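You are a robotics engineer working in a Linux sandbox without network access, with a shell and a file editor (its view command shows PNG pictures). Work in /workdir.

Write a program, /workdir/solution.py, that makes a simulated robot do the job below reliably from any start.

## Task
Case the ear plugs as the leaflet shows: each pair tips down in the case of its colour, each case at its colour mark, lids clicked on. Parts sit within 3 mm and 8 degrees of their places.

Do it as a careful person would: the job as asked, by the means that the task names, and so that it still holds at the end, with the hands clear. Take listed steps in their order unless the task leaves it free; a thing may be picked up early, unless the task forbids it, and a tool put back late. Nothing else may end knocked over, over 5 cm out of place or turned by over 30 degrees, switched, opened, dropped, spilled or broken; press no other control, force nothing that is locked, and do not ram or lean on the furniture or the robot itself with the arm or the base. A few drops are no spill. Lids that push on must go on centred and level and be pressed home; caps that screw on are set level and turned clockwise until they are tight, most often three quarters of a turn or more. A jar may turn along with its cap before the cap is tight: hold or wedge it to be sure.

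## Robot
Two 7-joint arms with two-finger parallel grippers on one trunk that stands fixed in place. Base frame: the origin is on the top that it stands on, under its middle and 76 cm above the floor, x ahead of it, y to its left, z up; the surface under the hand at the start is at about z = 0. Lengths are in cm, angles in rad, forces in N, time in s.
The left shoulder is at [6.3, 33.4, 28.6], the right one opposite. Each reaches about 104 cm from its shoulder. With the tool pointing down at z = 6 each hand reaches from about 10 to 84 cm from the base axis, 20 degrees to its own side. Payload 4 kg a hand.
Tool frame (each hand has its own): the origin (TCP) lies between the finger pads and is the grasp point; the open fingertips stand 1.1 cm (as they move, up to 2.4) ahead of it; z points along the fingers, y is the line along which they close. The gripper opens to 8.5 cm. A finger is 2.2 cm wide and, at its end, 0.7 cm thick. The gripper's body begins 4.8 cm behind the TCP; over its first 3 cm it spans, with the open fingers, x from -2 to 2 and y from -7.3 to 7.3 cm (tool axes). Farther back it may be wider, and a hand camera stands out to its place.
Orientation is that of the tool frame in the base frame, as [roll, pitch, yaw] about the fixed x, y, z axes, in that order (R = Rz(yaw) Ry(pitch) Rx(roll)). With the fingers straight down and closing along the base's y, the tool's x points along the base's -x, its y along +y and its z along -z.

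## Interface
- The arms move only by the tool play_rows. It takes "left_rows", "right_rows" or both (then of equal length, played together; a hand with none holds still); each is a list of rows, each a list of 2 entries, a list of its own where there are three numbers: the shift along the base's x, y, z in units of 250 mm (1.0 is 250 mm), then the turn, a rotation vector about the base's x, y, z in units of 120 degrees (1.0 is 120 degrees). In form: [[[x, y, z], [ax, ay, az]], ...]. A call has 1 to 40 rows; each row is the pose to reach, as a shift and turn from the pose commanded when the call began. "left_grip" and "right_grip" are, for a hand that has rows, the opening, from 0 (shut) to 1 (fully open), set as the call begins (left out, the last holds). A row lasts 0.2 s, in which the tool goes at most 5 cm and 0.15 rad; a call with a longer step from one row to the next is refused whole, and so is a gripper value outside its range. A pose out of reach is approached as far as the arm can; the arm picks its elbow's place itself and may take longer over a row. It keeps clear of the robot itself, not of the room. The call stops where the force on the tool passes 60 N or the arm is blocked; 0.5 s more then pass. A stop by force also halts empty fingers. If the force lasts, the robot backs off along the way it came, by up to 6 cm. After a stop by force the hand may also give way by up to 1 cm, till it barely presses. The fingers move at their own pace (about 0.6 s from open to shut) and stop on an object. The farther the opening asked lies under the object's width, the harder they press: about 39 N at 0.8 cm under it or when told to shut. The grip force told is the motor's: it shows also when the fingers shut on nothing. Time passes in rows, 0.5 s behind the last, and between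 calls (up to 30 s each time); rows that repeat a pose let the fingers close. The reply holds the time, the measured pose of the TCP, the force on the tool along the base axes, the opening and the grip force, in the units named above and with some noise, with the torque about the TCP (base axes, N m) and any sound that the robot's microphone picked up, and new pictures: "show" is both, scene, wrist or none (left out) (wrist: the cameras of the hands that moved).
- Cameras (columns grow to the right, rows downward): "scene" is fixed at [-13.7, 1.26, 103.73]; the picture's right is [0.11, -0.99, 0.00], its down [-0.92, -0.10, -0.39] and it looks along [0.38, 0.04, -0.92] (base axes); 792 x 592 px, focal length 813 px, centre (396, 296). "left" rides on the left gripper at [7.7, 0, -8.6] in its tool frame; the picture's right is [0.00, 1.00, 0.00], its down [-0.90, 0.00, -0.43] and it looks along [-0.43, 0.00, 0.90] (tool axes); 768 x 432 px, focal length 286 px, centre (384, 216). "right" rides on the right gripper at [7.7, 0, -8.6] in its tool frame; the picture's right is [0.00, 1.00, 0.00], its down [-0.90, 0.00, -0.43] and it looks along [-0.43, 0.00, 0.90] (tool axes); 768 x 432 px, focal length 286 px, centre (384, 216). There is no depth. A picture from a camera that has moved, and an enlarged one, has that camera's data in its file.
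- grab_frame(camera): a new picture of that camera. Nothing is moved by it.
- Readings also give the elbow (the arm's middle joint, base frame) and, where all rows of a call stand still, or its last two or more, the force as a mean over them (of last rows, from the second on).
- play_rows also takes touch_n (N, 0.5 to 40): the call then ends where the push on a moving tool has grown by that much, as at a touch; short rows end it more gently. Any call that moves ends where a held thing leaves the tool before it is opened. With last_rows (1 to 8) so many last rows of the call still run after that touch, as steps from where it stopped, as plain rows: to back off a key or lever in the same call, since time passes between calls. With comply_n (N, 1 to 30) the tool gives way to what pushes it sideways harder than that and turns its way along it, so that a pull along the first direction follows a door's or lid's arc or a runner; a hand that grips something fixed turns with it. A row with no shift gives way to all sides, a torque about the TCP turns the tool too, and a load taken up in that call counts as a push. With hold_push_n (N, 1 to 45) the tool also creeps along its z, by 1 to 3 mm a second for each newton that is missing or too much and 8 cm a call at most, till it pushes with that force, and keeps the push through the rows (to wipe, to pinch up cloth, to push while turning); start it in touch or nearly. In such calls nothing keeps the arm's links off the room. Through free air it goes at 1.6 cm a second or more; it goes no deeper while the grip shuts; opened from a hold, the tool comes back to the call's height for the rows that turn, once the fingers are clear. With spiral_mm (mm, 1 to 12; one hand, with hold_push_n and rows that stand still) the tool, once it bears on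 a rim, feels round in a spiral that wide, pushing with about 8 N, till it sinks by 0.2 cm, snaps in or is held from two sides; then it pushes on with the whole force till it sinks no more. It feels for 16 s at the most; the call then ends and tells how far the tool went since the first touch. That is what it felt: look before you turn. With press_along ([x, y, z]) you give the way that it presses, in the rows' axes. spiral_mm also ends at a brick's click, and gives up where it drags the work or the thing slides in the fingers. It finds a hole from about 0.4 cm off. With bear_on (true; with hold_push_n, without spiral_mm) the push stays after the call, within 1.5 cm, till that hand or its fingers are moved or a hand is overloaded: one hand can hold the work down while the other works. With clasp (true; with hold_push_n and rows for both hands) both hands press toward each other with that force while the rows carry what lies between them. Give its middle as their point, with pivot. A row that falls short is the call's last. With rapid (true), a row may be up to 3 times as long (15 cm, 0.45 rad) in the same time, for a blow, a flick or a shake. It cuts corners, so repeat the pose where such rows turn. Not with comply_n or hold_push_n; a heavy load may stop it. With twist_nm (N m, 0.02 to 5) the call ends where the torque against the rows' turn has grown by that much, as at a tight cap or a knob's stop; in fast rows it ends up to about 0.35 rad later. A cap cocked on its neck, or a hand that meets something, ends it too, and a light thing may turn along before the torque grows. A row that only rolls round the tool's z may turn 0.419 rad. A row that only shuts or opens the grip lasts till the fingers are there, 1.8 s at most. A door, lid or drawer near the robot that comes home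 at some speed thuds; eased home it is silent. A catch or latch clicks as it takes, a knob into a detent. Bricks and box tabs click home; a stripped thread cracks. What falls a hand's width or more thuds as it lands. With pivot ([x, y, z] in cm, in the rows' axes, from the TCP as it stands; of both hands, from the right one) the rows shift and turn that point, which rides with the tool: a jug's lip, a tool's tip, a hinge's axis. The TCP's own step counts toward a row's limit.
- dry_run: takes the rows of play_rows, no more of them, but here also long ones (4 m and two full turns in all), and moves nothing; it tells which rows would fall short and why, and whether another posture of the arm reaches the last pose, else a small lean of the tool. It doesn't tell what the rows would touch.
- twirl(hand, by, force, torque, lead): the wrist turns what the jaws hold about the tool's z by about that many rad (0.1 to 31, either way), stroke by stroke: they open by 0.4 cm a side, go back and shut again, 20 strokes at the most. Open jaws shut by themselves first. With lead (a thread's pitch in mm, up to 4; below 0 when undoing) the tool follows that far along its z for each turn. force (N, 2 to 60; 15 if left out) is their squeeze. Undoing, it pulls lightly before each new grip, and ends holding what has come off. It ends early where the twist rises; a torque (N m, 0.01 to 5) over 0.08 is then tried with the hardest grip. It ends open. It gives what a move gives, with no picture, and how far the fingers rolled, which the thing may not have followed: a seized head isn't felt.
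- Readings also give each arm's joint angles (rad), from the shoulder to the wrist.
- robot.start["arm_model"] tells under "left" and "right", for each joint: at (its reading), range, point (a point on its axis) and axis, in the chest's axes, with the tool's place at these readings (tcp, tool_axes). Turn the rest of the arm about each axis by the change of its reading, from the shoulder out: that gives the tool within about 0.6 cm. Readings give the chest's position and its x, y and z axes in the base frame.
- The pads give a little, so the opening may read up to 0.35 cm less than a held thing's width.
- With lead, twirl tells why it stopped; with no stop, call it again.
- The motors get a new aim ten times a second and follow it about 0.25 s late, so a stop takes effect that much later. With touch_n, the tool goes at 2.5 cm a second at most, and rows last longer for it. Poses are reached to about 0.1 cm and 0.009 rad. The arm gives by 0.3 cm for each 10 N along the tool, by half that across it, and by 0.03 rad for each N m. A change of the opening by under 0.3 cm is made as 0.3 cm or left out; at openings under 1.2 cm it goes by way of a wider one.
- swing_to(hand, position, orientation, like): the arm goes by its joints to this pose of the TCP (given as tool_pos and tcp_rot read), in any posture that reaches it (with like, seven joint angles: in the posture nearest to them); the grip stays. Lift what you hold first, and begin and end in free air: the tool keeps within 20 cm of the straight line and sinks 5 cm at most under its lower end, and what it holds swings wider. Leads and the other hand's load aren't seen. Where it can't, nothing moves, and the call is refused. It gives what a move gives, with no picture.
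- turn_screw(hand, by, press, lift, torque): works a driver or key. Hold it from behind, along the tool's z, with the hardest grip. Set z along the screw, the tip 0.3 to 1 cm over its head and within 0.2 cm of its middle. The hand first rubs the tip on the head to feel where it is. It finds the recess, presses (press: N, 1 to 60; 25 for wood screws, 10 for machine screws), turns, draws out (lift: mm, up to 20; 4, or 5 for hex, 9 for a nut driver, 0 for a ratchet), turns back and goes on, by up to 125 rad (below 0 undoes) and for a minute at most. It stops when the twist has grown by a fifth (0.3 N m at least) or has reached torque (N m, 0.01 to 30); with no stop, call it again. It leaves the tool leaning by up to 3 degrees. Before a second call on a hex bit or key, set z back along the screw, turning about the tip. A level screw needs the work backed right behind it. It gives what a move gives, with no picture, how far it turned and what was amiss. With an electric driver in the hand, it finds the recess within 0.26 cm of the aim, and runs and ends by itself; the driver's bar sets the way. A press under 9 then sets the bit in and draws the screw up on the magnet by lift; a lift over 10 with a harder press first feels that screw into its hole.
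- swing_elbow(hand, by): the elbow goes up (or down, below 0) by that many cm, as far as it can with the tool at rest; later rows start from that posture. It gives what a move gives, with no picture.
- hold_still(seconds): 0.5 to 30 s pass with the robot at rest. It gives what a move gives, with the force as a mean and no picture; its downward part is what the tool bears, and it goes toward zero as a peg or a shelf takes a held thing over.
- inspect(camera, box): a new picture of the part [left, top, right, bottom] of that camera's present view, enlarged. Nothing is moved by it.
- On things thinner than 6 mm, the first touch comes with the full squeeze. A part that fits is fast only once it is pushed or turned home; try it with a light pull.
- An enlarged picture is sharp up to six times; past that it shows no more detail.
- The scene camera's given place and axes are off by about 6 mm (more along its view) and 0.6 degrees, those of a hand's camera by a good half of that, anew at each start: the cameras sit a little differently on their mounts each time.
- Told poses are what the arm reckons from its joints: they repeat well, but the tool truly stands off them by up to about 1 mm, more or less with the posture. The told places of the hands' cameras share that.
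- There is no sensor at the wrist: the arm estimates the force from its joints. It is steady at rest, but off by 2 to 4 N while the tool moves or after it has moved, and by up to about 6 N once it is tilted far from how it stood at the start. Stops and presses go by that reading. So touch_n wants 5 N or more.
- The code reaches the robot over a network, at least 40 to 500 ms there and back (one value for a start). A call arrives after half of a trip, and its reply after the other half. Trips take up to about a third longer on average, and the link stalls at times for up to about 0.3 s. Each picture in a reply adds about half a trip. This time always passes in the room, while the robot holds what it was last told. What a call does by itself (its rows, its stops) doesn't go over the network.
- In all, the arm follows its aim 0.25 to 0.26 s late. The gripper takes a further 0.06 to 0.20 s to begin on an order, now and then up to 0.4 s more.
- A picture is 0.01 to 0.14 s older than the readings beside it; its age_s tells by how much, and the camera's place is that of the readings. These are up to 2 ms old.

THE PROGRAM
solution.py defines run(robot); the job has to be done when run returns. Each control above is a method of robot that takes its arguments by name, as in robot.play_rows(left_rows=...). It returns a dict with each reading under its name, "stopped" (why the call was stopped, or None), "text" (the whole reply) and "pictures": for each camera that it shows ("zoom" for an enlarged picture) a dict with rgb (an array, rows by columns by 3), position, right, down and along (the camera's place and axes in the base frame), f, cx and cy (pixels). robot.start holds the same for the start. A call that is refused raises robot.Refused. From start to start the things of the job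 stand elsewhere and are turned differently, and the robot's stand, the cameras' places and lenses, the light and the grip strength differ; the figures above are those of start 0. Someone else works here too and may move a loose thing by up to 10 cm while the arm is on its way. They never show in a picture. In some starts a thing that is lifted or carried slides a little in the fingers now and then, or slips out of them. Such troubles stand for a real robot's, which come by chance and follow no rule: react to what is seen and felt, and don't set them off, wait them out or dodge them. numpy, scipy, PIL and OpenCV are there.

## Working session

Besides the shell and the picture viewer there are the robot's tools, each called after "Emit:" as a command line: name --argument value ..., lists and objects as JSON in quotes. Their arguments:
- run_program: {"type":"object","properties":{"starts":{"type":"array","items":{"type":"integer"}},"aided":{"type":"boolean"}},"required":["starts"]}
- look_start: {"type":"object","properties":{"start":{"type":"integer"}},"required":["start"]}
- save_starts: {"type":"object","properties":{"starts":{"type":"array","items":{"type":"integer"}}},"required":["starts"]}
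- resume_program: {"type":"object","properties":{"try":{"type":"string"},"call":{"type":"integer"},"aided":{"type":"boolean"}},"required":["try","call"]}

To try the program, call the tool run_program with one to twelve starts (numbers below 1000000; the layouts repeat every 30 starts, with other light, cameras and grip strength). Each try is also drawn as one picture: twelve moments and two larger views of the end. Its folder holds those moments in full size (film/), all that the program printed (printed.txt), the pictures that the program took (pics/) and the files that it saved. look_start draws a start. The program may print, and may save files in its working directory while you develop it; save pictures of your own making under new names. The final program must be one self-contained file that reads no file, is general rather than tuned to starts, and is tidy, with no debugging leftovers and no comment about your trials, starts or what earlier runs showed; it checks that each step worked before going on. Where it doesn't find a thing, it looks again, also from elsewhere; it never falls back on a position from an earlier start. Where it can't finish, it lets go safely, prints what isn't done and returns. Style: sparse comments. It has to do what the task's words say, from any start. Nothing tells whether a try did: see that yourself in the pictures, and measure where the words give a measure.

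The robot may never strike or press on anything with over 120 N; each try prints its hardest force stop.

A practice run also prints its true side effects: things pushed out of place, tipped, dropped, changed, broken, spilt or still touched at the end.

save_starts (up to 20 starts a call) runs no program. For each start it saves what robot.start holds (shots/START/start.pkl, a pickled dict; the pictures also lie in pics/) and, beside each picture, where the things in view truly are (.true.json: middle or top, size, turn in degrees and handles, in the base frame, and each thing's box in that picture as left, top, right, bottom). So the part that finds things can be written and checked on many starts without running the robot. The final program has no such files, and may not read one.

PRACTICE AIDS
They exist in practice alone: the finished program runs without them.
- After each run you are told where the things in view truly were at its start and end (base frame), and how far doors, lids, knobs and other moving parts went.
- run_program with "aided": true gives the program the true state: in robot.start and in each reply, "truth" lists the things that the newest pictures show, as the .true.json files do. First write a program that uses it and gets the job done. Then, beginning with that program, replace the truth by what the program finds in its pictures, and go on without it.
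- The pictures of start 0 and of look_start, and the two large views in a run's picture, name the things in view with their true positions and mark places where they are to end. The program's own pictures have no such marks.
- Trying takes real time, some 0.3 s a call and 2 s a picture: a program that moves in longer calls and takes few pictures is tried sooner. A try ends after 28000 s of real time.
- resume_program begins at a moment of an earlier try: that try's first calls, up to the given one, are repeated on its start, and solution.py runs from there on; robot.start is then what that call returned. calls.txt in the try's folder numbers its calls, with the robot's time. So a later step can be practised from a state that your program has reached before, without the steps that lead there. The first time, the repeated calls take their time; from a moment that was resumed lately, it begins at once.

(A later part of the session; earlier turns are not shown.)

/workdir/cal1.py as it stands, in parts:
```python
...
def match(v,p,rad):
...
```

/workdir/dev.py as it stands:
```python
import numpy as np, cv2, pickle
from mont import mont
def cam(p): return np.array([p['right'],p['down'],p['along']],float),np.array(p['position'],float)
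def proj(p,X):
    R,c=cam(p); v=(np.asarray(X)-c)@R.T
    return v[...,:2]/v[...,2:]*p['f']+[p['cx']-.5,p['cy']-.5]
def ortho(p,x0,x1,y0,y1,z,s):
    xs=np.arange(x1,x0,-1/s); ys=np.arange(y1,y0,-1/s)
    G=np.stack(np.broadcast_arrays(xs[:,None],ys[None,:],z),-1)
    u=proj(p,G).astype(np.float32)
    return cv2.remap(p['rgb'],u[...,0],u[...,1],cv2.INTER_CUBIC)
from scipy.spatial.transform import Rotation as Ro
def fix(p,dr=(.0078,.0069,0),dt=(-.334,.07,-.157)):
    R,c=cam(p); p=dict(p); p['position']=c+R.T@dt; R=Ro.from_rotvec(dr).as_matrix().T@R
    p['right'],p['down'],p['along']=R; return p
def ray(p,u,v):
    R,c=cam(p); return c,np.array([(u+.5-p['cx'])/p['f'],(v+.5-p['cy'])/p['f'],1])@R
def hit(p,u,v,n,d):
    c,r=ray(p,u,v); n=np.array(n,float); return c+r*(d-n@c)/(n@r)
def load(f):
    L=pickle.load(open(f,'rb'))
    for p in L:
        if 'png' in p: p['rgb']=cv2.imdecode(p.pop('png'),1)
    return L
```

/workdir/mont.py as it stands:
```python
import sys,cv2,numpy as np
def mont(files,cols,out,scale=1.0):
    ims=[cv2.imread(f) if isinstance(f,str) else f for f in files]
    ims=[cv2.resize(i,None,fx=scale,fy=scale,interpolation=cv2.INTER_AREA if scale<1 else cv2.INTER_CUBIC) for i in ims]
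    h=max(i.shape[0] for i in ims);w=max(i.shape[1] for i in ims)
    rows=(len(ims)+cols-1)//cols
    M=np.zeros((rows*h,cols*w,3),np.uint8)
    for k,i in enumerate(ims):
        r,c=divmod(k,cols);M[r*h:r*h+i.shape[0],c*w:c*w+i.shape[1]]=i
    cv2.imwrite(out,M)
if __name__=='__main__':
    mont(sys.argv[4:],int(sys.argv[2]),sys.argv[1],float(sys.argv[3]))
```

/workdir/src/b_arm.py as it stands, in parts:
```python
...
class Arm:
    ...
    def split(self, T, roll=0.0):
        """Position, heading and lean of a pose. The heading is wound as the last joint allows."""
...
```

Emit:
run_program --starts '[4,7,12,15,18,23,27,28]' --aided true

```text
start 4: the program ran to its end; ended at 158 s after 103 calls; force stops 0; side effects: none; picture: runs/010_start4/film.png
truly, at the start (base frame, cm): sample ear plug middle [21.3, -32.4, 2.6], turned -90.0 degrees; sample ear plug middle [27.7, -24.0, 2.6], turned -90.0 degrees; sample case middle [30.0, 12.3, 2.1], turned 81.0 degrees; sample ear plug middle [21.3, -24.0, 2.6], turned -90.0 degrees; sample ear plug middle [24.7, -39.7, 2.4], turned 25.0 degrees; sample case middle [28.5, 21.6, 2.1], turned -41.0 degrees; sample ear plug middle [17.7, -41.5, 0.6], turned 2.0 degrees; sample ear plug middle [24.6, -29.6, 2.4], turned 115.0 degrees; sample ear plug middle [18.5, -26.3, 2.4], turned -137.0 degrees; sample ear plug middle [30.4, -32.6, 2.4], turned -172.0 degrees; sample case lid middle [35.3, 8.2, 2.1], turned -86.0 degrees; sample case lid middle [35.1, -1.8, 2.1], turned 132.0 degrees; sample case lid middle [37.3, -10.7, 2.1], turned -64.0 degrees; sample case lid middle [32.1, -19.7, 2.1], turned -92.0 degrees; sampler leaflet middle [51.0, 8.5, 13.3], turned -90.0 degrees; sample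 stand middle [24.3, -5.0, 2.0], turned -90.0 degrees
truly, at the end (base frame, cm): sample case middle [14.7, 27.7, 1.9], turned 67.0 degrees; sample ear plug middle [21.3, -32.4, 2.6], turned -90.0 degrees; sample ear plug middle [27.7, -24.0, 2.6], turned -90.0 degrees; sample case middle [30.1, 12.3, 2.1], turned 82.0 degrees; sample ear plug middle [21.3, -24.0, 2.6], turned -90.0 degrees; sample ear plug middle [24.7, -39.7, 2.4], turned 25.0 degrees; sample case middle [28.5, 21.6, 2.1], turned -41.0 degrees; sample ear plug middle [17.7, -41.5, 0.6], turned 2.0 degrees; sample ear plug middle [24.6, -29.6, 2.4], turned 115.0 degrees; sample case middle [18.7, 19.7, 2.1], turned 151.0 degrees; sample ear plug middle [18.5, -26.3, 2.4], turned -137.0 degrees; sample ear plug middle [30.4, -32.6, 2.4], turned -172.0 degrees; sample case lid middle [35.3, 8.2, 2.1], turned -86.0 degrees; sample case lid middle [35.1, -1.8, 2.1], turned 132.0 degrees; sample case lid middle [37.3, -10.7, 2.1], turned -64.0 degrees; sample case lid middle [32.1, -19.7, 2.1], turned -92.0 degrees

start 7: the program ran to its end; ended at 184 s after 112 calls; force stops 0; side effects: none; picture: runs/010_start7/film.png
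truly, at the start (base frame, cm): sample case middle [28.6, 24.9, 2.1], turned 58.0 degrees; sample ear plug middle [26.3, -32.4, 2.6], turned -90.0 degrees; sample ear plug middle [32.7, -24.0, 2.6], turned -90.0 degrees; sample case middle [34.7, 14.5, 2.1], turned -98.0 degrees; sample ear plug middle [23.6, -21.1, 2.4], turned 26.0 degrees; sample ear plug middle [35.0, -35.6, 2.4], turned 20.0 degrees; sample case middle [35.8, 25.6, 2.1], turned -164.0 degrees; sample ear plug middle [18.9, -37.6, 0.6], turned 125.0 degrees; sample ear plug middle [32.7, -28.2, 2.6], turned -90.0 degrees; sample case middle [21.9, 18.5, 2.1], turned 73.0 degrees; sample ear plug middle [21.3, -26.0, 2.4], turned -52.0 degrees; sample ear plug middle [32.7, -32.4, 2.6], turned -90.0 degrees; sample case lid middle [40.7, 3.9, 2.1], turned 136.0 degrees; sample case lid middle [40.3, -3.1, 2.1], turned -23.0 degrees; sample case lid middle [39.7, -10.8, 2.1], turned 49.0 degrees; sample case lid middle [44.9, -18.0, 2.0], turned -8.0 degrees
truly, at the end (base frame, cm): sample case middle [28.6, 24.9, 2.1], turned 58.0 degrees; sample ear plug middle [26.3, -32.4, 2.6], turned -90.0 degrees; sample ear plug middle [32.7, -24.0, 2.6], turned -90.0 degrees; sample case middle [34.6, 14.5, 2.1], turned -98.0 degrees; sample ear plug middle [23.6, -21.1, 2.4], turned 25.0 degrees; sample ear plug middle [35.0, -35.6, 2.4], turned 20.0 degrees; sample case middle [35.8, 25.6, 2.1], turned -164.0 degrees; sample ear plug middle [18.9, -37.6, 0.6], turned 125.0 degrees; sample ear plug middle [32.7, -28.2, 2.6], turned -90.0 degrees; sample case middle [21.9, 18.5, 2.1], turned 73.0 degrees; sample ear plug middle [21.3, -26.0, 2.4], turned -52.0 degrees; sample ear plug middle [32.7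, -32.4, 2.6], turned -90.0 degrees; sample case lid middle [40.7, 3.9, 2.1], turned 136.0 degrees; sample case lid middle [40.4, -3.0, 2.1], turned -23.0 degrees; sample case lid middle [37.4, -12.8, 2.1], turned 49.0 degrees; sample case lid middle [44.9, -18.0, 2.0], turned -8.0 degrees

start 12: the program ran to its end; ended at 173 s after 113 calls; force stops 0; side effects: none; picture: runs/010_start12/film.png
truly, at the start (base frame, cm): sample case middle [20.2, 38.2, 2.1], turned 106.0 degrees; sample ear plug middle [17.5, -22.5, 2.4], turned -159.0 degrees; sample ear plug middle [24.0, -14.7, 2.4], turned -86.0 degrees; sample case middle [28.2, 22.9, 2.1], turned -42.0 degrees; sample ear plug middle [14.0, -11.6, 0.6], turned 102.0 degrees; sample ear plug middle [31.4, -29.4, 2.4], turned -147.0 degrees; sample case middle [29.8, 37.4, 2.1], turned -122.0 degrees; sample ear plug middle [21.3, -26.6, 2.6], turned -90.0 degrees; sample ear plug middle [30.1, -20.5, 2.4], turned -138.0 degrees; sample case middle [14.5, 20.9, 1.8], turned -162.0 degrees; sample ear plug middle [17.9, -18.6, 2.4], turned 173.0 degrees; sample ear plug middle [33.5, -22.6, 2.4], turned -91.0 degrees; sample case lid middle [35.3, 18.2, 2.1], turned -86.0 degrees; sample case lid middle [35.3, 9.4, 2.1], turned -96.0 degrees; sample case lid middle [37.8, 0.3, 2.1], turned 94.0 degrees; sample case lid middle [38.6, -7.2, 2.1], turned 66.0 degrees
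truly, at the end (base frame, cm): sample case middle [20.2, 38.2, 2.1], turned 106.0 degrees; sample ear plug middle [17.5, -22.5, 2.4], turned -159.0 degrees; sample ear plug middle [24.0, -14.8, 2.4], turned -85.0 degrees; sample case middle [28.2, 22.9, 2.1], turned -42.0 degrees; sample ear plug middle [14.0, -11.6, 0.6], turned 102.0 degrees; sample ear plug middle [31.3, -29.4, 2.4], turned -147.0 degrees; sample case middle [29.8, 37.4, 2.1], turned -122.0 degrees; sample ear plug middle [21.3, -26.6, 2.6], turned -90.0 degrees; sample ear plug middle [30.1, -20.5, 2.4], turned -137.0 degrees; sample case middle [14.5, 20.9, 1.8], turned -162.0 degrees; sample ear plug middle [17.9, -18.6, 2.4], turned 173.0 degrees; sample ear plug middle [33.5, -22.6, 2.4], turned -91.0 degrees; sample case lid middle [35.2, 18.3, 2.1], turned -86.0 degrees; sample case lid middle [35.3, 9.3, 2.1], turned -96.0 degrees; sample case lid middle [37.8, 0.3, 2.1], turned 94.0 degrees; sample case lid middle [38.6, -7.2, 2.1], turned 66.0 degrees

start 15: the program ran to its end; ended at 161 s after 81 calls; force stops 0; side effects: none; picture: runs/010_start15/film.png
truly, at the start (base frame, cm): sample case middle [18.2, 26.2, 2.1], turned -4.0 degrees; sample ear plug middle [19.3, -32.3, 2.4], turned 165.0 degrees; sample ear plug middle [31.3, -25.0, 1.5], turned 110.0 degrees; sample case middle [26.1, 14.4, 2.1], turned -15.0 degrees; sample ear plug middle [22.0, -21.4, 2.4], turned -173.0 degrees; sample ear plug middle [28.5, -40.9, 1.5], turned -165.0 degrees; sample case middle [26.6, 27.3, 2.1], turned 84.0 degrees; sample ear plug middle [23.3, -37.0, 2.4], turned 165.0 degrees; sample ear plug middle [32.4, -29.5, 2.4], turned -99.0 degrees; sample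 case middle [13.9, 16.1, 1.7], turned 66.0 degrees; sample ear plug middle [17.4, -28.9, 2.4], turned 80.0 degrees; sample ear plug middle [31.3, -33.9, 2.4], turned -165.0 degrees; sample case lid middle [35.3, 8.2, 2.1], turned -86.0 degrees; sample case lid middle [35.3, -0.6, 2.1], turned -96.0 degrees; sample case lid middle [35.3, -9.4, 2.1], turned -87.0 degrees; sample case lid middle [35.3, -18.2, 2.1], turned -92.0 degrees
truly, at the end (base frame, cm): sample case middle [18.2, 26.2, 2.1], turned -4.0 degrees; sample ear plug middle [19.3, -32.3, 2.4], turned 165.0 degrees; sample ear plug middle [31.3, -25.0, 1.5], turned 110.0 degrees; sample case middle [26.1, 14.4, 2.1], turned -15.0 degrees; sample ear plug middle [22.0, -21.4, 2.4], turned -173.0 degrees; sample ear plug middle [28.5, -40.9, 1.5], turned -165.0 degrees; sample case middle [26.6, 27.3, 2.1], turned 84.0 degrees; sample ear plug middle [23.3, -37.0, 2.4], turned 165.0 degrees; sample ear plug middle [32.4, -29.5, 2.4], turned -99.0 degrees; sample case middle [13.9, 16.1, 1.7], turned 66.0 degrees; sample ear plug middle [17.4, -28.9, 2.4], turned 80.0 degrees; sample ear plug middle [31.3, -33.9, 2.4], turned -165.0 degrees; sample case lid middle [35.3, 8.2, 2.1], turned -86.0 degrees; sample case lid middle [35.3, -0.6, 2.1], turned -96.0 degrees; sample case lid middle [35.3, -9.4, 2.1], turned -87.0 degrees; sample case lid middle [35.3, -18.2, 2.1], turned -92.0 degrees

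start 18: the program ran to its end; ended at 191 s after 101 calls; force stops 0; side effects: none; picture: runs/010_start18/film.png
truly, at the start (base frame, cm): sample case middle [14.8, 28.6, 1.9], turned -165.0 degrees; sample ear plug middle [16.6, -32.8, 2.4], turned 90.0 degrees; sample ear plug middle [24.0, -21.5, 2.4], turned 50.0 degrees; sample case middle [29.7, 14.5, 2.1], turned -98.0 degrees; sample ear plug middle [14.9, -23.2, 1.5], turned -98.0 degrees; sample ear plug middle [24.4, -38.4, 2.4], turned 49.0 degrees; sample case middle [24.5, 31.4, 1.7], turned -172.0 degrees; sample ear plug middle [14.7, -40.2, 1.5], turned 43.0 degrees; sample ear plug middle [18.5, -29.6, 2.4], turned 13.0 degrees; sample case middle [20.8, 19.4, 2.1], turned 5.0 degrees; sample ear plug middle [19.4, -30.8, 2.4], turned 9.0 degrees; sample ear plug middle [29.8, -34.2, 2.4], turned 104.0 degrees; sample case lid middle [36.7, 11.2, 2.1], turned 133.0 degrees; sample case lid middle [36.2, 2.4, 2.1], turned 143.0 degrees; sample case lid middle [35.3, -9.4, 2.1], turned -87.0 degrees; sample case lid middle [35.3, -18.2, 2.1], turned -92.0 degrees
truly, at the end (base frame, cm): sample case middle [14.8, 28.6, 1.9], turned -165.0 degrees; sample ear plug middle [16.6, -32.8, 2.4], turned 90.0 degrees; sample ear plug middle [23.9, -21.5, 2.4], turned 49.0 degrees; sample case middle [29.7, 14.5, 2.1], turned -98.0 degrees; sample ear plug middle [14.9, -23.2, 1.5], turned -98.0 degrees; sample ear plug middle [24.4, -38.4, 2.4], turned 49.0 degrees; sample case middle [24.5, 31.4, 1.7], turned -172.0 degrees; sample ear plug middle [14.7, -40.2, 1.5], turned 43.0 degrees; sample ear plug middle [18.5, -29.6, 2.4], turned 13.0 degrees; sample case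 middle [20.8, 19.4, 2.1], turned 5.0 degrees; sample ear plug middle [19.4, -30.8, 2.4], turned 9.0 degrees; sample ear plug middle [29.8, -34.2, 2.4], turned 104.0 degrees; sample case lid middle [36.7, 11.2, 2.1], turned 133.0 degrees; sample case lid middle [36.2, 2.4, 2.1], turned 143.0 degrees; sample case lid middle [35.3, -9.4, 2.1], turned -87.0 degrees; sample case lid middle [35.3, -18.2, 2.1], turned -92.0 degrees

start 23: the program ran to its end; ended at 196 s after 125 calls; force stops 0; side effects: none; picture: runs/010_start23/film.png
truly, at the start (base frame, cm): sample case middle [25.2, 33.0, 2.1], turned -83.0 degrees; sample ear plug middle [22.4, -25.9, 2.4], turned 110.0 degrees; sample ear plug middle [32.7, -19.0, 2.6], turned -90.0 degrees; sample case middle [32.4, 20.4, 2.1], turned -101.0 degrees; sample ear plug middle [29.0, -16.9, 2.4], turned -124.0 degrees; sample ear plug middle [31.2, -36.6, 0.6], turned -167.0 degrees; sample case middle [37.0, 30.2, 2.1], turned -79.0 degrees; sample ear plug middle [22.7, -29.5, 1.5], turned 137.0 degrees; sample ear plug middle [32.7, -23.2, 2.6], turned -90.0 degrees; sample case middle [20.0, 25.0, 2.0], turned 17.0 degrees; sample ear plug middle [22.9, -22.3, 2.4], turned 141.0 degrees; sample ear plug middle [37.8, -24.9, 2.4], turned 139.0 degrees; sample case lid middle [40.0, 16.6, 2.1], turned 96.0 degrees; sample case lid middle [40.3, 4.4, 2.1], turned -96.0 degrees; sample case lid middle [40.3, -4.4, 2.1], turned -87.0 degrees; sample case lid middle [40.3, -13.2, 2.1], turned -92.0 degrees
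truly, at the end (base frame, cm): sample case middle [25.2, 33.0, 2.1], turned -83.0 degrees; sample ear plug middle [22.4, -25.8, 2.4], turned 106.0 degrees; sample ear plug middle [32.7, -19.0, 2.6], turned -90.0 degrees; sample case middle [32.4, 20.4, 2.1], turned -101.0 degrees; sample ear plug middle [29.0, -17.0, 2.4], turned -125.0 degrees; sample ear plug middle [31.2, -36.6, 0.6], turned -167.0 degrees; sample case middle [37.0, 30.2, 2.1], turned -79.0 degrees; sample ear plug middle [22.7, -29.5, 1.5], turned 137.0 degrees; sample ear plug middle [32.7, -23.2, 2.6], turned -90.0 degrees; sample case middle [20.0, 25.0, 1.9], turned 17.0 degrees; sample ear plug middle [22.9, -22.3, 2.4], turned 141.0 degrees; sample ear plug middle [37.8, -24.9, 2.4], turned 139.0 degrees; sample case lid middle [40.0, 16.6, 2.1], turned 96.0 degrees; sample case lid middle [40.4, 4.4, 2.1], turned -96.0 degrees; sample case lid middle [40.3, -4.4, 2.1], turned -87.0 degrees; sample case lid middle [40.3, -13.2, 2.1], turned -92.0 degrees

start 27: the program ran to its end; ended at 192 s after 104 calls; force stops 0; side effects: none; picture: runs/010_start27/film.png
truly, at the start (base frame, cm): sample case middle [14.2, 26.3, 1.8], turned 148.0 degrees; sample ear plug middle [21.3, -32.4, 2.6], turned -90.0 degrees; sample ear plug middle [24.1, -26.5, 2.4], turned -159.0 degrees; sample case middle [24.3, 12.6, 2.1], turned 84.0 degrees; sample ear plug middle [14.0, -20.8, 0.6], turned -94.0 degrees; sample ear plug middle [27.9, -40.8, 1.5], turned -86.0 degrees; sample case middle [27.6, 20.4, 2.1], turned -167.0 degrees; sample ear plug middle [14.6, -38.3, 1.5], turned -127.0 degrees; sample ear plug middle [27.7, -28.2, 2.6], turned -90.0 degrees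; sample case middle [15.7, 15.1, 2.1], turned -30.0 degrees; sample ear plug middle [32.7, -33.9, 2.4], turned 93.0 degrees; sample case lid middle [35.3, 8.2, 2.1], turned -86.0 degrees; sample case lid middle [35.3, -0.6, 2.1], turned -96.0 degrees; sample case lid middle [35.3, -9.4, 2.1], turned -87.0 degrees; sample case lid middle [35.3, -18.2, 2.1], turned -92.0 degrees; sampler leaflet middle [51.0, 8.5, 13.3], turned -90.0 degrees
truly, at the end (base frame, cm): sample case middle [14.2, 26.3, 1.8], turned 148.0 degrees; sample ear plug middle [21.3, -32.4, 2.6], turned -90.0 degrees; sample ear plug middle [24.0, -26.5, 2.4], turned -160.0 degrees; sample case middle [24.2, 12.6, 2.1], turned 84.0 degrees; sample ear plug middle [14.0, -20.8, 0.6], turned -94.0 degrees; sample ear plug middle [27.9, -40.8, 1.5], turned -86.0 degrees; sample case middle [27.6, 20.4, 2.1], turned -167.0 degrees; sample ear plug middle [14.6, -38.3, 1.5], turned -127.0 degrees; sample ear plug middle [27.7, -28.2, 2.6], turned -90.0 degrees; sample case middle [15.7, 15.1, 2.1], turned -30.0 degrees; sample ear plug middle [14.7, -28.4, 1.5], turned 110.0 degrees; sample ear plug middle [32.7, -33.9, 2.4], turned 93.0 degrees; sample case lid middle [35.3, 8.2, 2.1], turned -86.0 degrees; sample case lid middle [35.3, -0.6, 2.1], turned -96.0 degrees; sample case lid middle [35.3, -9.4, 2.1], turned -87.0 degrees; sample case lid middle [35.3, -18.2, 2.1], turned -92.0 degrees

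start 28: the program ran to its end; ended at 180 s after 114 calls; force stops 0; side effects: none; picture: runs/010_start28/film.png
truly, at the start (base frame, cm): sample case middle [22.6, 35.6, 1.9], turned -25.0 degrees; sample ear plug middle [18.2, -25.0, 2.4], turned -107.0 degrees; sample ear plug middle [31.8, -20.7, 2.4], turned -147.0 degrees; sample case middle [33.0, 22.2, 2.1], turned 175.0 degrees; sample ear plug middle [18.4, -17.8, 2.4], turned -54.0 degrees; sample ear plug middle [27.0, -36.5, 0.6], turned -173.0 degrees; sample case middle [30.9, 32.5, 2.1], turned 106.0 degrees; sample ear plug middle [17.0, -35.7, 1.5], turned -165.0 degrees; sample ear plug middle [27.7, -23.2, 2.6], turned -90.0 degrees; sample case middle [14.2, 21.8, 1.7], turned 88.0 degrees; sample ear plug middle [21.3, -23.2, 2.6], turned -90.0 degrees; sample ear plug middle [33.6, -26.9, 2.4], turned 158.0 degrees; sample case lid middle [35.3, 13.2, 2.1], turned -86.0 degrees; sample case lid middle [35.3, 4.4, 2.1], turned -96.0 degrees; sample case lid middle [35.3, -4.4, 2.1], turned -87.0 degrees; sample case lid middle [35.3, -13.2, 2.1], turned -92.0 degrees
truly, at the end (base frame, cm): sample case middle [22.6, 35.6, 1.9], turned -25.0 degrees; sample ear plug middle [18.2, -25.0, 2.4], turned -107.0 degrees; sample ear plug middle [31.8, -20.7, 2.4], turned -147.0 degrees; sample case middle [23.9, 21.8, 2.1], turned 177.0 degrees; sample ear plug middle [18.4, -17.8, 2.4], turned -54.0 degrees; sample ear plug middle [27.0, -36.5, 0.6], turned -173.0 degrees; sample case middle [30.9, 32.5, 2.1], turned 106.0 degrees; sample ear plug middle [17.0, -35.7, 1.5], turned -165.0 degrees; sample ear plug middle [27.7, -23.2, 2.6], turned -90.0 degrees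; sample case middle [14.1, 21.8, 1.6], turned 88.0 degrees; sample ear plug middle [21.3, -23.2, 2.6], turned -90.0 degrees; sample ear plug middle [33.6, -26.9, 2.4], turned 158.0 degrees; sample case lid middle [35.3, 13.1, 2.1], turned -86.0 degrees; sample case lid middle [35.3, 4.4, 2.1], turned -96.0 degrees; sample case lid middle [35.3, -4.4, 2.1], turned -87.0 degrees; sample case lid middle [35.3, -13.2, 2.1], turned -92.0 degrees
```

```bash
cd /workdir; python3 - <<'E'
import glob,re
n=0
for f in sorted(glob.glob('runs/010_*/out.txt')):
    for l in open(f):
        m=re.match(r'\s+(\w+) (\w+) \[(.*?)\] (\d+)',l)
        if m:
            v=[float(x) for x in m[3].split()]; z={'case':2.15,'lid':1.9,'plug':3.04}[m[1]]+(4 if m[2]=='hover' else 0)
            n+=m[2]=='lift'
            if max(abs(v[0]),abs(v[1]),abs(v[2]-z))>.17 or int(m[4])>2: print(f[9:16],l.strip()[:150])
        else: print(f[9:16],l.strip()[:260])
print(n)
E
```

```text
start12 lid back [0.  0.  2.2] 0 -96.0 w 3.19 33.9 [35.2, 9.4, 3.8]
start15 case back [-0.  -0.   2.6] 0 84.0 w 3.19 36.4 [26.6, 27.3, 3.7]
start15 !! right [26.6 27.3  4.3] [26.62 27.3   4.61] [1.243, 1.028, 0.005, 1.033, -0.003, 1.082, 0.229] []
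start15 !! left [ 28.5 -40.9   8.5] [ 28.19 -35.56  12.98] [1.253, 1.351, -0.264, 0.035, 0.262, 1.752, 0.305] []
start15 plug hover [-1.7 -3.1 10.6] 0 -165.0 w 1.96 0.1 [31.3, -33.9, 2.4]
start15 MOVED [ 28.5 -40.9   1.5]
start15 !! left [ 23.3 -37.    9.4] [ 22.96 -31.59  13.88] [1.22, 1.037, -0.295, 0.737, 0.258, 1.389, 0.148] []
start15 plug hover [ 0.6  3.7 11.5] 0 165.0 w 1.96 0.0 [19.3, -32.3, 2.4]
start15 MOVED [ 23.3 -37.    2.4]
start15 !! left [ 32.4 -29.5   9.4] [ 32.04 -24.16  13.87] [1.014, 0.922, -0.311, 0.99, 0.258, 1.258, 0.284] []
start15 plug hover [ 0.8  0.8 12.4] 79 110.0 w 1.96 0.0 [31.3, -25.0, 1.5]
start15 MOVED [ 32.4 -29.5   2.4]
start15 !! left [35.3  8.2  8. ] [34.97 13.59 12.46] [0.96, 0.389, 0.483, 2.105, -0.271, 0.71, -1.941] []
start15 lid hover [-5.4 -0.  10.3] 0 -86.0 w 4.56 0.1 [35.3, 8.2, 2.1]
start15 !! left [35.3  8.2  4. ] [34.92 13.58  8.44] [0.908, 0.478, 0.426, 2.149, -0.351, 0.583, -1.869] []
start15 !! left [35.3  8.2  9. ] [34.97 13.59 13.5 ] [0.974, 0.367, 0.497, 2.093, -0.253, 0.744, -1.957] []
start15 lid lift [-5.4 -0.  11.4] 0 -86.0 w 0.0 27.5 [35.3, 8.2, 2.1]
start15 !! left [27.  0. 11.] [26.62  5.36 15.48] [1.232, 0.311, 0.382, 2.066, -0.154, 0.801, -2.051] []
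start15 lid carry [ 5.   7.6 13.4] 0 -86.0 w 0.0 27.6 [35.3, 8.2, 2.1]
start15 !! left [35.3  8.2  6. ] [34.9  13.57 10.45] [0.93, 0.431, 0.45, 2.129, -0.307, 0.646, -1.906] []
start15 lid back [-5.4  0.1  8.3] 0 -86.0 w 0.0 28.3 [35.3, 8.2, 2.1]
start15 !! left [35.3  8.2  4. ] [34.94 13.56  8.45] [0.902, 0.476, 0.419, 2.149, -0.346, 0.583, -1.871] []
start15 !! left [27.   8.2 13. ] [26.65 13.54 17.47] [1.185, 0.14, 0.489, 2.213, -0.091, 0.808, -2.276] []
start15 !! left [35.3 -0.6  8. ] [34.93  4.74 12.44] [0.721, 0.464, -0.065, 1.923, 0.038, 0.752, 0.867] []
start15 lid hover [-3.5  0.  10.3] 0 -86.0 w 4.64 0.1 [35.3, 8.2, 2.1]
start15 MOVED [35.3 -0.6  2.1]
start18 !! left [ 24.4 -38.4   9.4] [ 24.51 -36.54  12.93] [1.307, 1.346, -0.079, 0.038, 0.079, 1.754, 0.262] []
start18 plug hover [ 1.8  0.1 10.5] 0 49.0 w 2.01 0.0 [24.4, -38.4, 2.4]
start18 !! left [ 24.4 -38.4   5.4] [ 24.53 -36.52   8.93] [1.3, 1.3, -0.072, 0.272, 0.07, 1.569, 0.253] []
start18 !! left [ 24.4 -38.4  10.4] [ 24.53 -36.42  13.93] [1.307, 1.339, -0.066, 0.024, 0.065, 1.773, 0.262] []
start18 plug lift [ 1.9  0.1 11.5] 0 49.0 w 0.0 26.2 [24.4, -38.4, 2.4]
start18 !! left [27.   0.  12.4] [ 24.53 -36.35  14.91] [1.307, 1.321, -0.035, 0.033, 0.035, 1.777, 0.262] []
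start18 plug carry [ 1.9  0.2 12.5] 0 49.0 w 0.0 26.4 [24.4, -38.4, 2.4]
start18 !! left [ 24.4 -38.4   7.4] [ 24.46 -36.43  14.87] [1.309, 1.325, -0.035, 0.023, 0.035, 1.78, 0.262] []
start18 plug back [ 1.8  0.1 12.5] 0 49.0 w 0.0 26.7 [24.4, -38.4, 2.4]
start18 !! left [ 24.4 -38.4   5.5] [ 24.46 -36.46  12.94] [1.307, 1.272, -0.019, 0.206, 0.019, 1.653, 0.26] []
start18 !! left [ 27. -15.  13.] [ 24.43 -36.35  16.6 ] [1.311, 1.292, 0.044, 0.04, -0.042, 1.785, 0.257] []
start18 !! left [ 29.8 -34.2   9.4] [ 24.38 -36.38  16.6 ] [1.311, 1.297, 0.044, 0.028, -0.042, 1.792, 0.255] []
start18 plug hover [ 1.7  0.1 14.2] 0 49.0 w 2.01 0.1 [24.4, -38.4, 2.4]
start18 MOVED [ 29.8 -34.2   2.4]
start18 !! left [35.3 -9.4  8. ] [ 29.94 -11.64  15.2 ] [1.491, 0.7, 0.702, 1.515, -0.469, 1.127, -2.316] []
start18 lid hover [ 1.6  5.6 13.1] 0 -87.0 w 4.61 0.0 [35.3, -9.4, 2.1]
start18 !! left [35.3 -9.4  4. ] [ 29.97 -11.57  11.15] [1.473, 0.752, 0.67, 1.564, -0.506, 1.035, -2.285] []
start18 !! left [35.3 -9.4  9. ] [ 29.95 -11.58  16.2 ] [1.489, 0.684, 0.702, 1.504, -0.454, 1.148, -2.327] []
start18 lid lift [ 1.5  5.6 14.1] 0 -87.0 w 0.0 26.2 [35.3, -9.4, 2.1]
start18 !! left [27.  0. 11.] [21.63 -2.23 18.17] [1.662, 0.387, 0.674, 1.899, -0.272, 0.97, -2.145] []
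start18 lid carry [ 8.3 12.7 16.2] 0 143.0 w 0.0 26.5 [36.2, 2.4, 2.1]
start18 !! left [35.3 -9.4  6. ] [ 29.94 -11.61  13.21] [1.48, 0.726, 0.686, 1.538, -0.487, 1.086, -2.306] []
start18 lid back [ 1.6  5.6 11.1] 0 -87.0 w 0.0 26.7 [35.3, -9.4, 2.1]
start18 !! left [35.3 -9.4  4. ] [ 29.89 -11.61  11.23] [1.473, 0.752, 0.67, 1.56, -0.506, 1.038, -2.29] []
start18 !! left [27.  -9.4 13. ] [ 21.57 -11.59  20.18] [1.703, 0.572, 0.752, 1.567, -0.403, 1.192, -2.498] []
start18 !! left [ 35.3 -18.2   8. ] [ 29.96 -20.4   15.15] [1.115, 0.764, -0.061, 1.229, 0.045, 1.122, 0.422] []
start18 lid hover [-2.7 -5.1 13. ] 0 -92.0 w 4.64 0.0 [35.3, -18.2, 2.1]
start18 !! left [ 35.3 -18.2   4. ] [ 29.92 -20.43  11.1 ] [1.115, 0.812, -0.063, 1.279, 0.052, 1.026, 0.417] []
start18 !! left [ 35.3 -18.2   9. ] [ 29.93 -20.36  16.21] [1.112, 0.754, -0.07, 1.216, 0.052, 1.147, 0.419] []
start18 lid lift [-2.7 -5.2 14.1] 0 -92.0 w 0.0 25.4 [35.3, -18.2, 2.1]
start18 !! left [27.  0. 11.] [21.61 -2.2  18.13] [0.988, 0.328, -0.19, 1.915, 0.058, 0.883, 0.749] []
start18 lid carry [-10.1 -11.8  15.8] 0 143.0 w 0.0 25.3 [36.2, 2.4, 2.1]
start18 !! left [ 35.3 -18.2   6. ] [ 29.92 -20.5   13.14] [1.115, 0.787, -0.056, 1.257, 0.038, 1.072, 0.431] []
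start18 lid back [-2.8 -5.2 11. ] 0 -92.0 w 0.0 25.5 [35.3, -18.2, 2.1]
start18 !! left [ 35.3 -18.2   4. ] [ 29.91 -20.42  11.18] [1.115, 0.808, -0.058, 1.283, 0.042, 1.025, 0.429] []
start18 !! left [ 27. -15.  13.] [ 21.65 -17.23  20.19] [1.213, 0.579, -0.087, 1.41, 0.052, 1.124, 0.297] []
start23 plug carry [ 0.1 -0.1  3.3] 0 87.0 w 0.51 30.0 [27.0, 0.0, 9.1]
start23 plug back [ 0.  -0.1  3.4] 0 106.0 w 0.51 30.5 [22.5, -25.9, 4.0]
start23 !! left [ 22.4 -25.9   5.5] [ 22.35 -25.85   5.77] [1.086, 1.007, -0.468, 1.15, 0.443, 1.082, 0.002] []
start27 !! left [ 27.9 -40.8   8.5] [ 27.67 -35.74  13.01] [1.262, 1.356, -0.18, 0.019, 0.176, 1.763, 0.304] []
start27 plug hover [-1.9 -5.  10.6] 0 93.0 w 2.0 0.0 [32.7, -33.9, 2.4]
start27 MOVED [ 27.9 -40.8   1.5]
start27 !! left [ 27.7 -28.2   9.6] [ 27.43 -23.11  14.03] [1.096, 0.841, -0.229, 1.134, 0.183, 1.18, 0.25] []
start27 plug hover [ 5.  -0.2 11.5] 0 -90.0 w 2.0 0.0 [27.7, -28.2, 2.6]
start27 !! left [ 27.7 -28.2   5.6] [ 27.52 -23.12  10.05] [1.096, 0.887, -0.223, 1.182, 0.194, 1.089, 0.241] []
start27 !! left [ 27.7 -28.2  10.6] [ 27.5  -23.12  15.13] [1.094, 0.831, -0.234, 1.119, 0.183, 1.204, 0.251] []
start27 plug lift [ 5.  -0.2 12.6] 0 -90.0 w 0.0 32.7 [27.7, -28.2, 2.6]
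start27 !! left [27.   0.  12.6] [26.75  5.11 17.08] [0.609, 0.298, -0.393, 2.026, 0.15, 0.836, 0.833] []
start27 plug carry [28.6  3.2 16.7] 86 -94.0 w 0.0 33.3 [14.0, -20.8, 0.6]
start27 !! left [ 27.7 -28.2   7.6] [ 27.52 -23.08  12.05] [1.091, 0.864, -0.232, 1.159, 0.194, 1.136, 0.244] []
start27 plug back [ 5.1 -0.2  9.5] 0 -90.0 w 0.0 33.1 [27.7, -28.2, 2.6]
start27 !! left [ 27.7 -28.2   5.7] [ 27.5  -23.08  10.13] [1.093, 0.885, -0.229, 1.18, 0.199, 1.093, 0.239] []
start27 !! left [ 27. -15.  13.] [26.73 -9.88 17.43] [0.935, 0.539, -0.278, 1.606, 0.164, 1.014, 0.309] []
start27 !! left [35.3  8.2  8. ] [35.08 13.35 12.42] [0.972, 0.394, 0.494, 2.1, -0.279, 0.712, -1.937] []
start27 lid hover [-5.2 -0.1 10.3] 0 -86.0 w 4.6 0.1 [35.3, 8.2, 2.1]
start27 !! left [35.3  8.2  4. ] [35.1  13.29  8.46] [0.92, 0.483, 0.435, 2.142, -0.356, 0.586, -1.868] []
start27 !! left [35.3  8.2  9. ] [35.09 13.29 13.42] [0.986, 0.374, 0.508, 2.087, -0.262, 0.744, -1.953] []
start27 lid lift [-5.1 -0.1 11.3] 0 -86.0 w 0.0 28.8 [35.3, 8.2, 2.1]
start27 !! left [27.  0. 11.] [26.75  5.06 15.47] [1.243, 0.316, 0.394, 2.059, -0.162, 0.801, -2.047] []
start27 lid carry [ 5.3  7.4 13.4] 0 -86.0 w 0.0 29.6 [35.3, 8.2, 2.1]
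start27 !! left [35.3  8.2  6. ] [35.14 13.31 10.4 ] [0.939, 0.44, 0.459, 2.117, -0.314, 0.653, -1.902] []
start27 lid back [-5.1 -0.1  8.3] 0 -86.0 w 0.0 29.0 [35.3, 8.2, 2.1]
start27 !! left [35.3  8.2  4. ] [35.1  13.3   8.51] [0.916, 0.483, 0.433, 2.138, -0.351, 0.593, -1.876] []
start27 !! left [27.   8.2 13. ] [26.79 13.29 17.42] [1.203, 0.15, 0.506, 2.204, -0.098, 0.812, -2.278] []
start27 !! left [35.3 -0.6  8. ] [35.06  4.47 12.42] [0.726, 0.468, -0.061, 1.915, 0.037, 0.752, 0.864] []
start27 lid hover [-3.8  0.2 10.3] 0 -86.0 w 4.55 0.1 [35.3, 8.2, 2.1]
start27 MOVED [35.3 -0.6  2.1]
start28 case hover [-6.5  0.8  6.1] 0 176.0 w 4.61 0.2 [26.5, 21.9, 2.1]
start28 MOVED [33.  22.2  2.1]
start4/ !! left [ 24.7 -39.7   9.4] [ 24.97 -36.43  12.91] [1.293, 1.356, -0.723, 0.051, 0.717, 1.744, 0.248] []
start4/ plug hover [ 3.2  0.3 10.5] 0 25.0 w 1.98 0.0 [24.7, -39.7, 2.4]
start4/ !! left [ 24.7 -39.7   5.4] [ 25.   -36.42   8.98] [1.229, 1.337, -0.721, 0.274, 0.7, 1.592, 0.166] []
start4/ !! left [ 24.7 -39.7  10.4] [ 24.91 -36.34  13.94] [1.299, 1.347, -0.698, 0.031, 0.695, 1.763, 0.255] []
start4/ plug lift [ 3.3  0.2 11.6] 0 25.0 w 0.0 28.5 [24.7, -39.7, 2.4]
start4/ !! left [27.   0.  12.4] [ 24.88 -36.3   14.9 ] [1.299, 1.335, -0.696, 0.028, 0.693, 1.772, 0.257] []
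start4/ plug carry [ 3.2  0.2 12.5] 0 25.0 w 0.0 28.4 [24.7, -39.7, 2.4]
start4/ !! left [ 24.7 -39.7   7.4] [ 24.81 -36.35  14.92] [1.302, 1.337, -0.696, 0.024, 0.693, 1.772, 0.257] []
start4/ plug back [ 3.2  0.1 12.6] 0 25.0 w 0.0 28.4 [24.7, -39.7, 2.4]
start4/ !! left [ 24.7 -39.7   5.5] [ 24.85 -36.41  12.92] [1.257, 1.311, -0.7, 0.183, 0.679, 1.676, 0.199] []
start4/ !! left [ 27. -15.  13.] [ 24.77 -36.24  16.68] [1.29, 1.299, -0.686, 0.063, 0.674, 1.77, 0.243] []
start4/ !! left [ 24.6 -29.6   9.4] [ 24.76 -36.36  16.64] [1.3, 1.311, -0.684, 0.03, 0.675, 1.782, 0.255] []
start4/ plug hover [ 3.   0.1 14.3] 0 25.0 w 1.98 0.0 [24.7, -39.7, 2.4]
start4/ MOVED [ 24.6 -29.6   2.4]
start4/ !! left [ 32.1 -19.7   8. ] [ 32.18 -26.45  15.14] [0.92, 1.014, -0.672, 0.876, 0.569, 1.37, 0.175] []
start4/ lid hover [-7.1  0.4 12.9] 0 -92.0 w 4.61 0.0 [32.1, -19.7, 2.1]
start4/ !! left [ 32.1 -19.7   4. ] [ 32.19 -26.49  11.15] [0.915, 1.051, -0.654, 0.934, 0.581, 1.283, 0.155] []
start4/ !! left [ 32.1 -19.7   9. ] [ 32.2  -26.43  16.17] [0.925, 1.002, -0.661, 0.86, 0.553, 1.389, 0.185] []
start4/ lid lift [-7.1  0.4 13.9] 0 -92.0 w 0.0 28.1 [32.1, -19.7, 2.1]
start4/ !! left [27.  0. 11.] [27.05 -6.75 18.16] [0.51, 0.611, -0.88, 1.691, 0.52, 1.066, 0.403] []
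start4/ lid carry [-8.  -5.5 15.9] 0 132.0 w 0.0 27.9 [35.1, -1.8, 2.1]
start4/ !! left [ 32.1 -19.7   6. ] [ 32.19 -26.46  13.18] [0.915, 1.035, -0.675, 0.901, 0.586, 1.335, 0.166] []
start4/ lid back [-7.   0.4 10.9] 0 -92.0 w 0.0 28.6 [32.1, -19.7, 2.1]
start4/ !! left [ 32.1 -19.7   4. ] [ 32.22 -26.49  11.21] [0.911, 1.054, -0.667, 0.927, 0.592, 1.293, 0.157] []
start4/ !! left [ 27. -15.  13.] [ 27.13 -21.75  20.17] [0.873, 0.831, -0.728, 1.126, 0.532, 1.337, 0.072] []
start4/ !! left [35.1 -1.8  8. ] [35.2  -8.57 15.18] [0.351, 1.018, -1.288, 1.464, 0.955, 1.405, 2.304] []
start4/ lid hover [-3.4  0.2 13. ] 0 -64.0 w 4.54 0.1 [37.3, -10.7, 2.1]
start4/ MOVED [35.1 -1.8  2.1]
start7/ lid hover [3.1 0.4 5.8] 0 49.0 w 4.61 0.2 [37.4, -12.8, 2.1]
start7/ MOVED [ 39.7 -10.8   2.1]
43
```

```bash
cd /workdir
python3 - <<'E'
from dev import *
import glob
np.set_printoptions(precision=0,suppress=True,linewidth=200)
for f in sorted(glob.glob('runs/0[01][09]_*/log.pkl')):
    L=load(f)
    lid=[t for p in L for t in p['truth'] if t['name']=='sample stand']
    s=int(f.split('start')[1].split('/')[0])
    S={4:(24.3,-5),7:(29.3,-5),12:(24.3,5),14:(29.3,0),15:(24.3,-5),17:(24.3,5),18:(24.3,-5),23:(29.3,0),27:(24.3,-5),28:(24.3,0)}[s]
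    for p in L:
        if p['name']=='sv4':
            g=lambda x,y,z:np.median([p['rgb'][int(v),int(u)] for u,v in proj(p,[[S[0]+x,S[1]+y+d,z] for d in np.linspace(-1,1,7)])],0)
            print(s,p['hand'][0],*[g(-1.48,y,3.1) for y in(9.3,3.1,-3.1,-9.3)],'wood',g(3.7,0,3.1),'mat',g(6.5,-5,.9))
L=load('runs/010_start23/log.pkl');p=[p for p in L if p['name']=='sv2' and p['hand']=='left'][0]
q=[p for p in L if p['name']=='sv0' and p['hand']=='right'][0]
mont([cv2.normalize(ortho(v,20,46,-40,-12,z,20)[...,::-1].clip(40,150),None,0,255,cv2.NORM_MINMAX) for v,z in((p,2.9),(p,.9),(q,2.9))],3,'v/a.png')
E
```

```text
14 r [207.  67.  56.] [ 51. 159. 155.] [139.  86. 175.] [255. 248. 232.] wood [179. 135.  84.] mat [91. 92. 90.]
14 l [214.  74.  61.] [ 51. 160. 157.] [136.  83. 176.] [255. 255. 243.] wood [179. 136.  87.] mat [ 96. 100.  99.]
17 r [140.  37.  28.] [ 37. 106. 101.] [ 96.  54. 117.] [177. 163. 150.] wood [129.  92.  56.] mat [61. 59. 57.]
17 l [181.  57.  48.] [ 48. 152. 155.] [115.  73. 160.] [206. 210. 201.] wood [162. 128.  83.] mat [73. 77. 79.]
12 r [156.  49.  43.] [ 39. 129. 130.] [104.  68. 145.] [186. 188. 180.] wood [147. 118.  83.] mat [69. 73. 75.]
12 l [156.  50.  43.] [ 39. 126. 129.] [ 95.  58. 129.] [166. 165. 160.] wood [149. 118.  82.] mat [67. 70. 72.]
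15 r [198.  63.  56.] [ 44. 143. 143.] [117.  68. 149.] [222. 211. 199.] wood [166. 122.  76.] mat [87. 85. 86.]
15 l [216.  75.  64.] [ 44. 157. 155.] [127.  75. 162.] [229. 227. 215.] wood [172. 133.  79.] mat [96. 99. 99.]
18 r [149.  47.  44.] [ 26. 104. 112.] [ 80.  50. 119.] [159. 162. 164.] wood [116.  90.  61.] mat [61. 66. 72.]
18 l [179.  60.  55.] [ 33. 126. 132.] [ 99.  62. 144.] [195. 198. 197.] wood [143. 112.  73.] mat [80. 85. 92.]
23 r [171.  52.  44.] [ 40. 131. 128.] [116.  68. 149.] [214. 205. 194.] wood [148. 107.  67.] mat [69. 69. 69.]
23 l [207.  68.  59.] [ 43. 152. 150.] [119.  72. 158.] [223. 223. 212.] wood [163. 127.  79.] mat [76. 80. 80.]
27 r [164.  51.  42.] [ 30. 112. 109.] [ 88.  51. 115.] [175. 172. 161.] wood [127.  96.  57.] mat [66. 68. 67.]
27 l [217.  71.  61.] [ 42. 149. 148.] [119.  73. 159.] [231. 229. 217.] wood [170. 128.  80.] mat [89. 93. 93.]
28 r [167.  55.  49.] [ 31. 120. 126.] [ 95.  57. 138.] [179. 180. 177.] wood [142. 110.  73.] mat [53. 57. 60.]
28 l [193.  64.  57.] [ 36. 138. 143.] [109.  66. 156.] [213. 215. 208.] wood [159. 124.  82.] mat [64. 67. 70.]
4 r [123.  37.  33.] [22. 87. 90.] [71. 43. 98.] [143. 141. 139.] wood [102.  76.  49.] mat [51. 52. 55.]
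4 l [128.  56.  40.] [62. 94. 88.] [88. 60. 92.] [146. 138. 127.] wood [114.  86.  54.] mat [58. 60. 63.]
7 r [187.  55.  47.] [ 45. 141. 141.] [125.  72. 148.] [238. 220. 206.] wood [166. 114.  69.] mat [91. 85. 86.]
7 l [164.  95.  66.] [114. 106.  85.] [133.  92.  97.] [155. 130. 110.] wood [165. 121.  76.] mat [83. 82. 85.]
```

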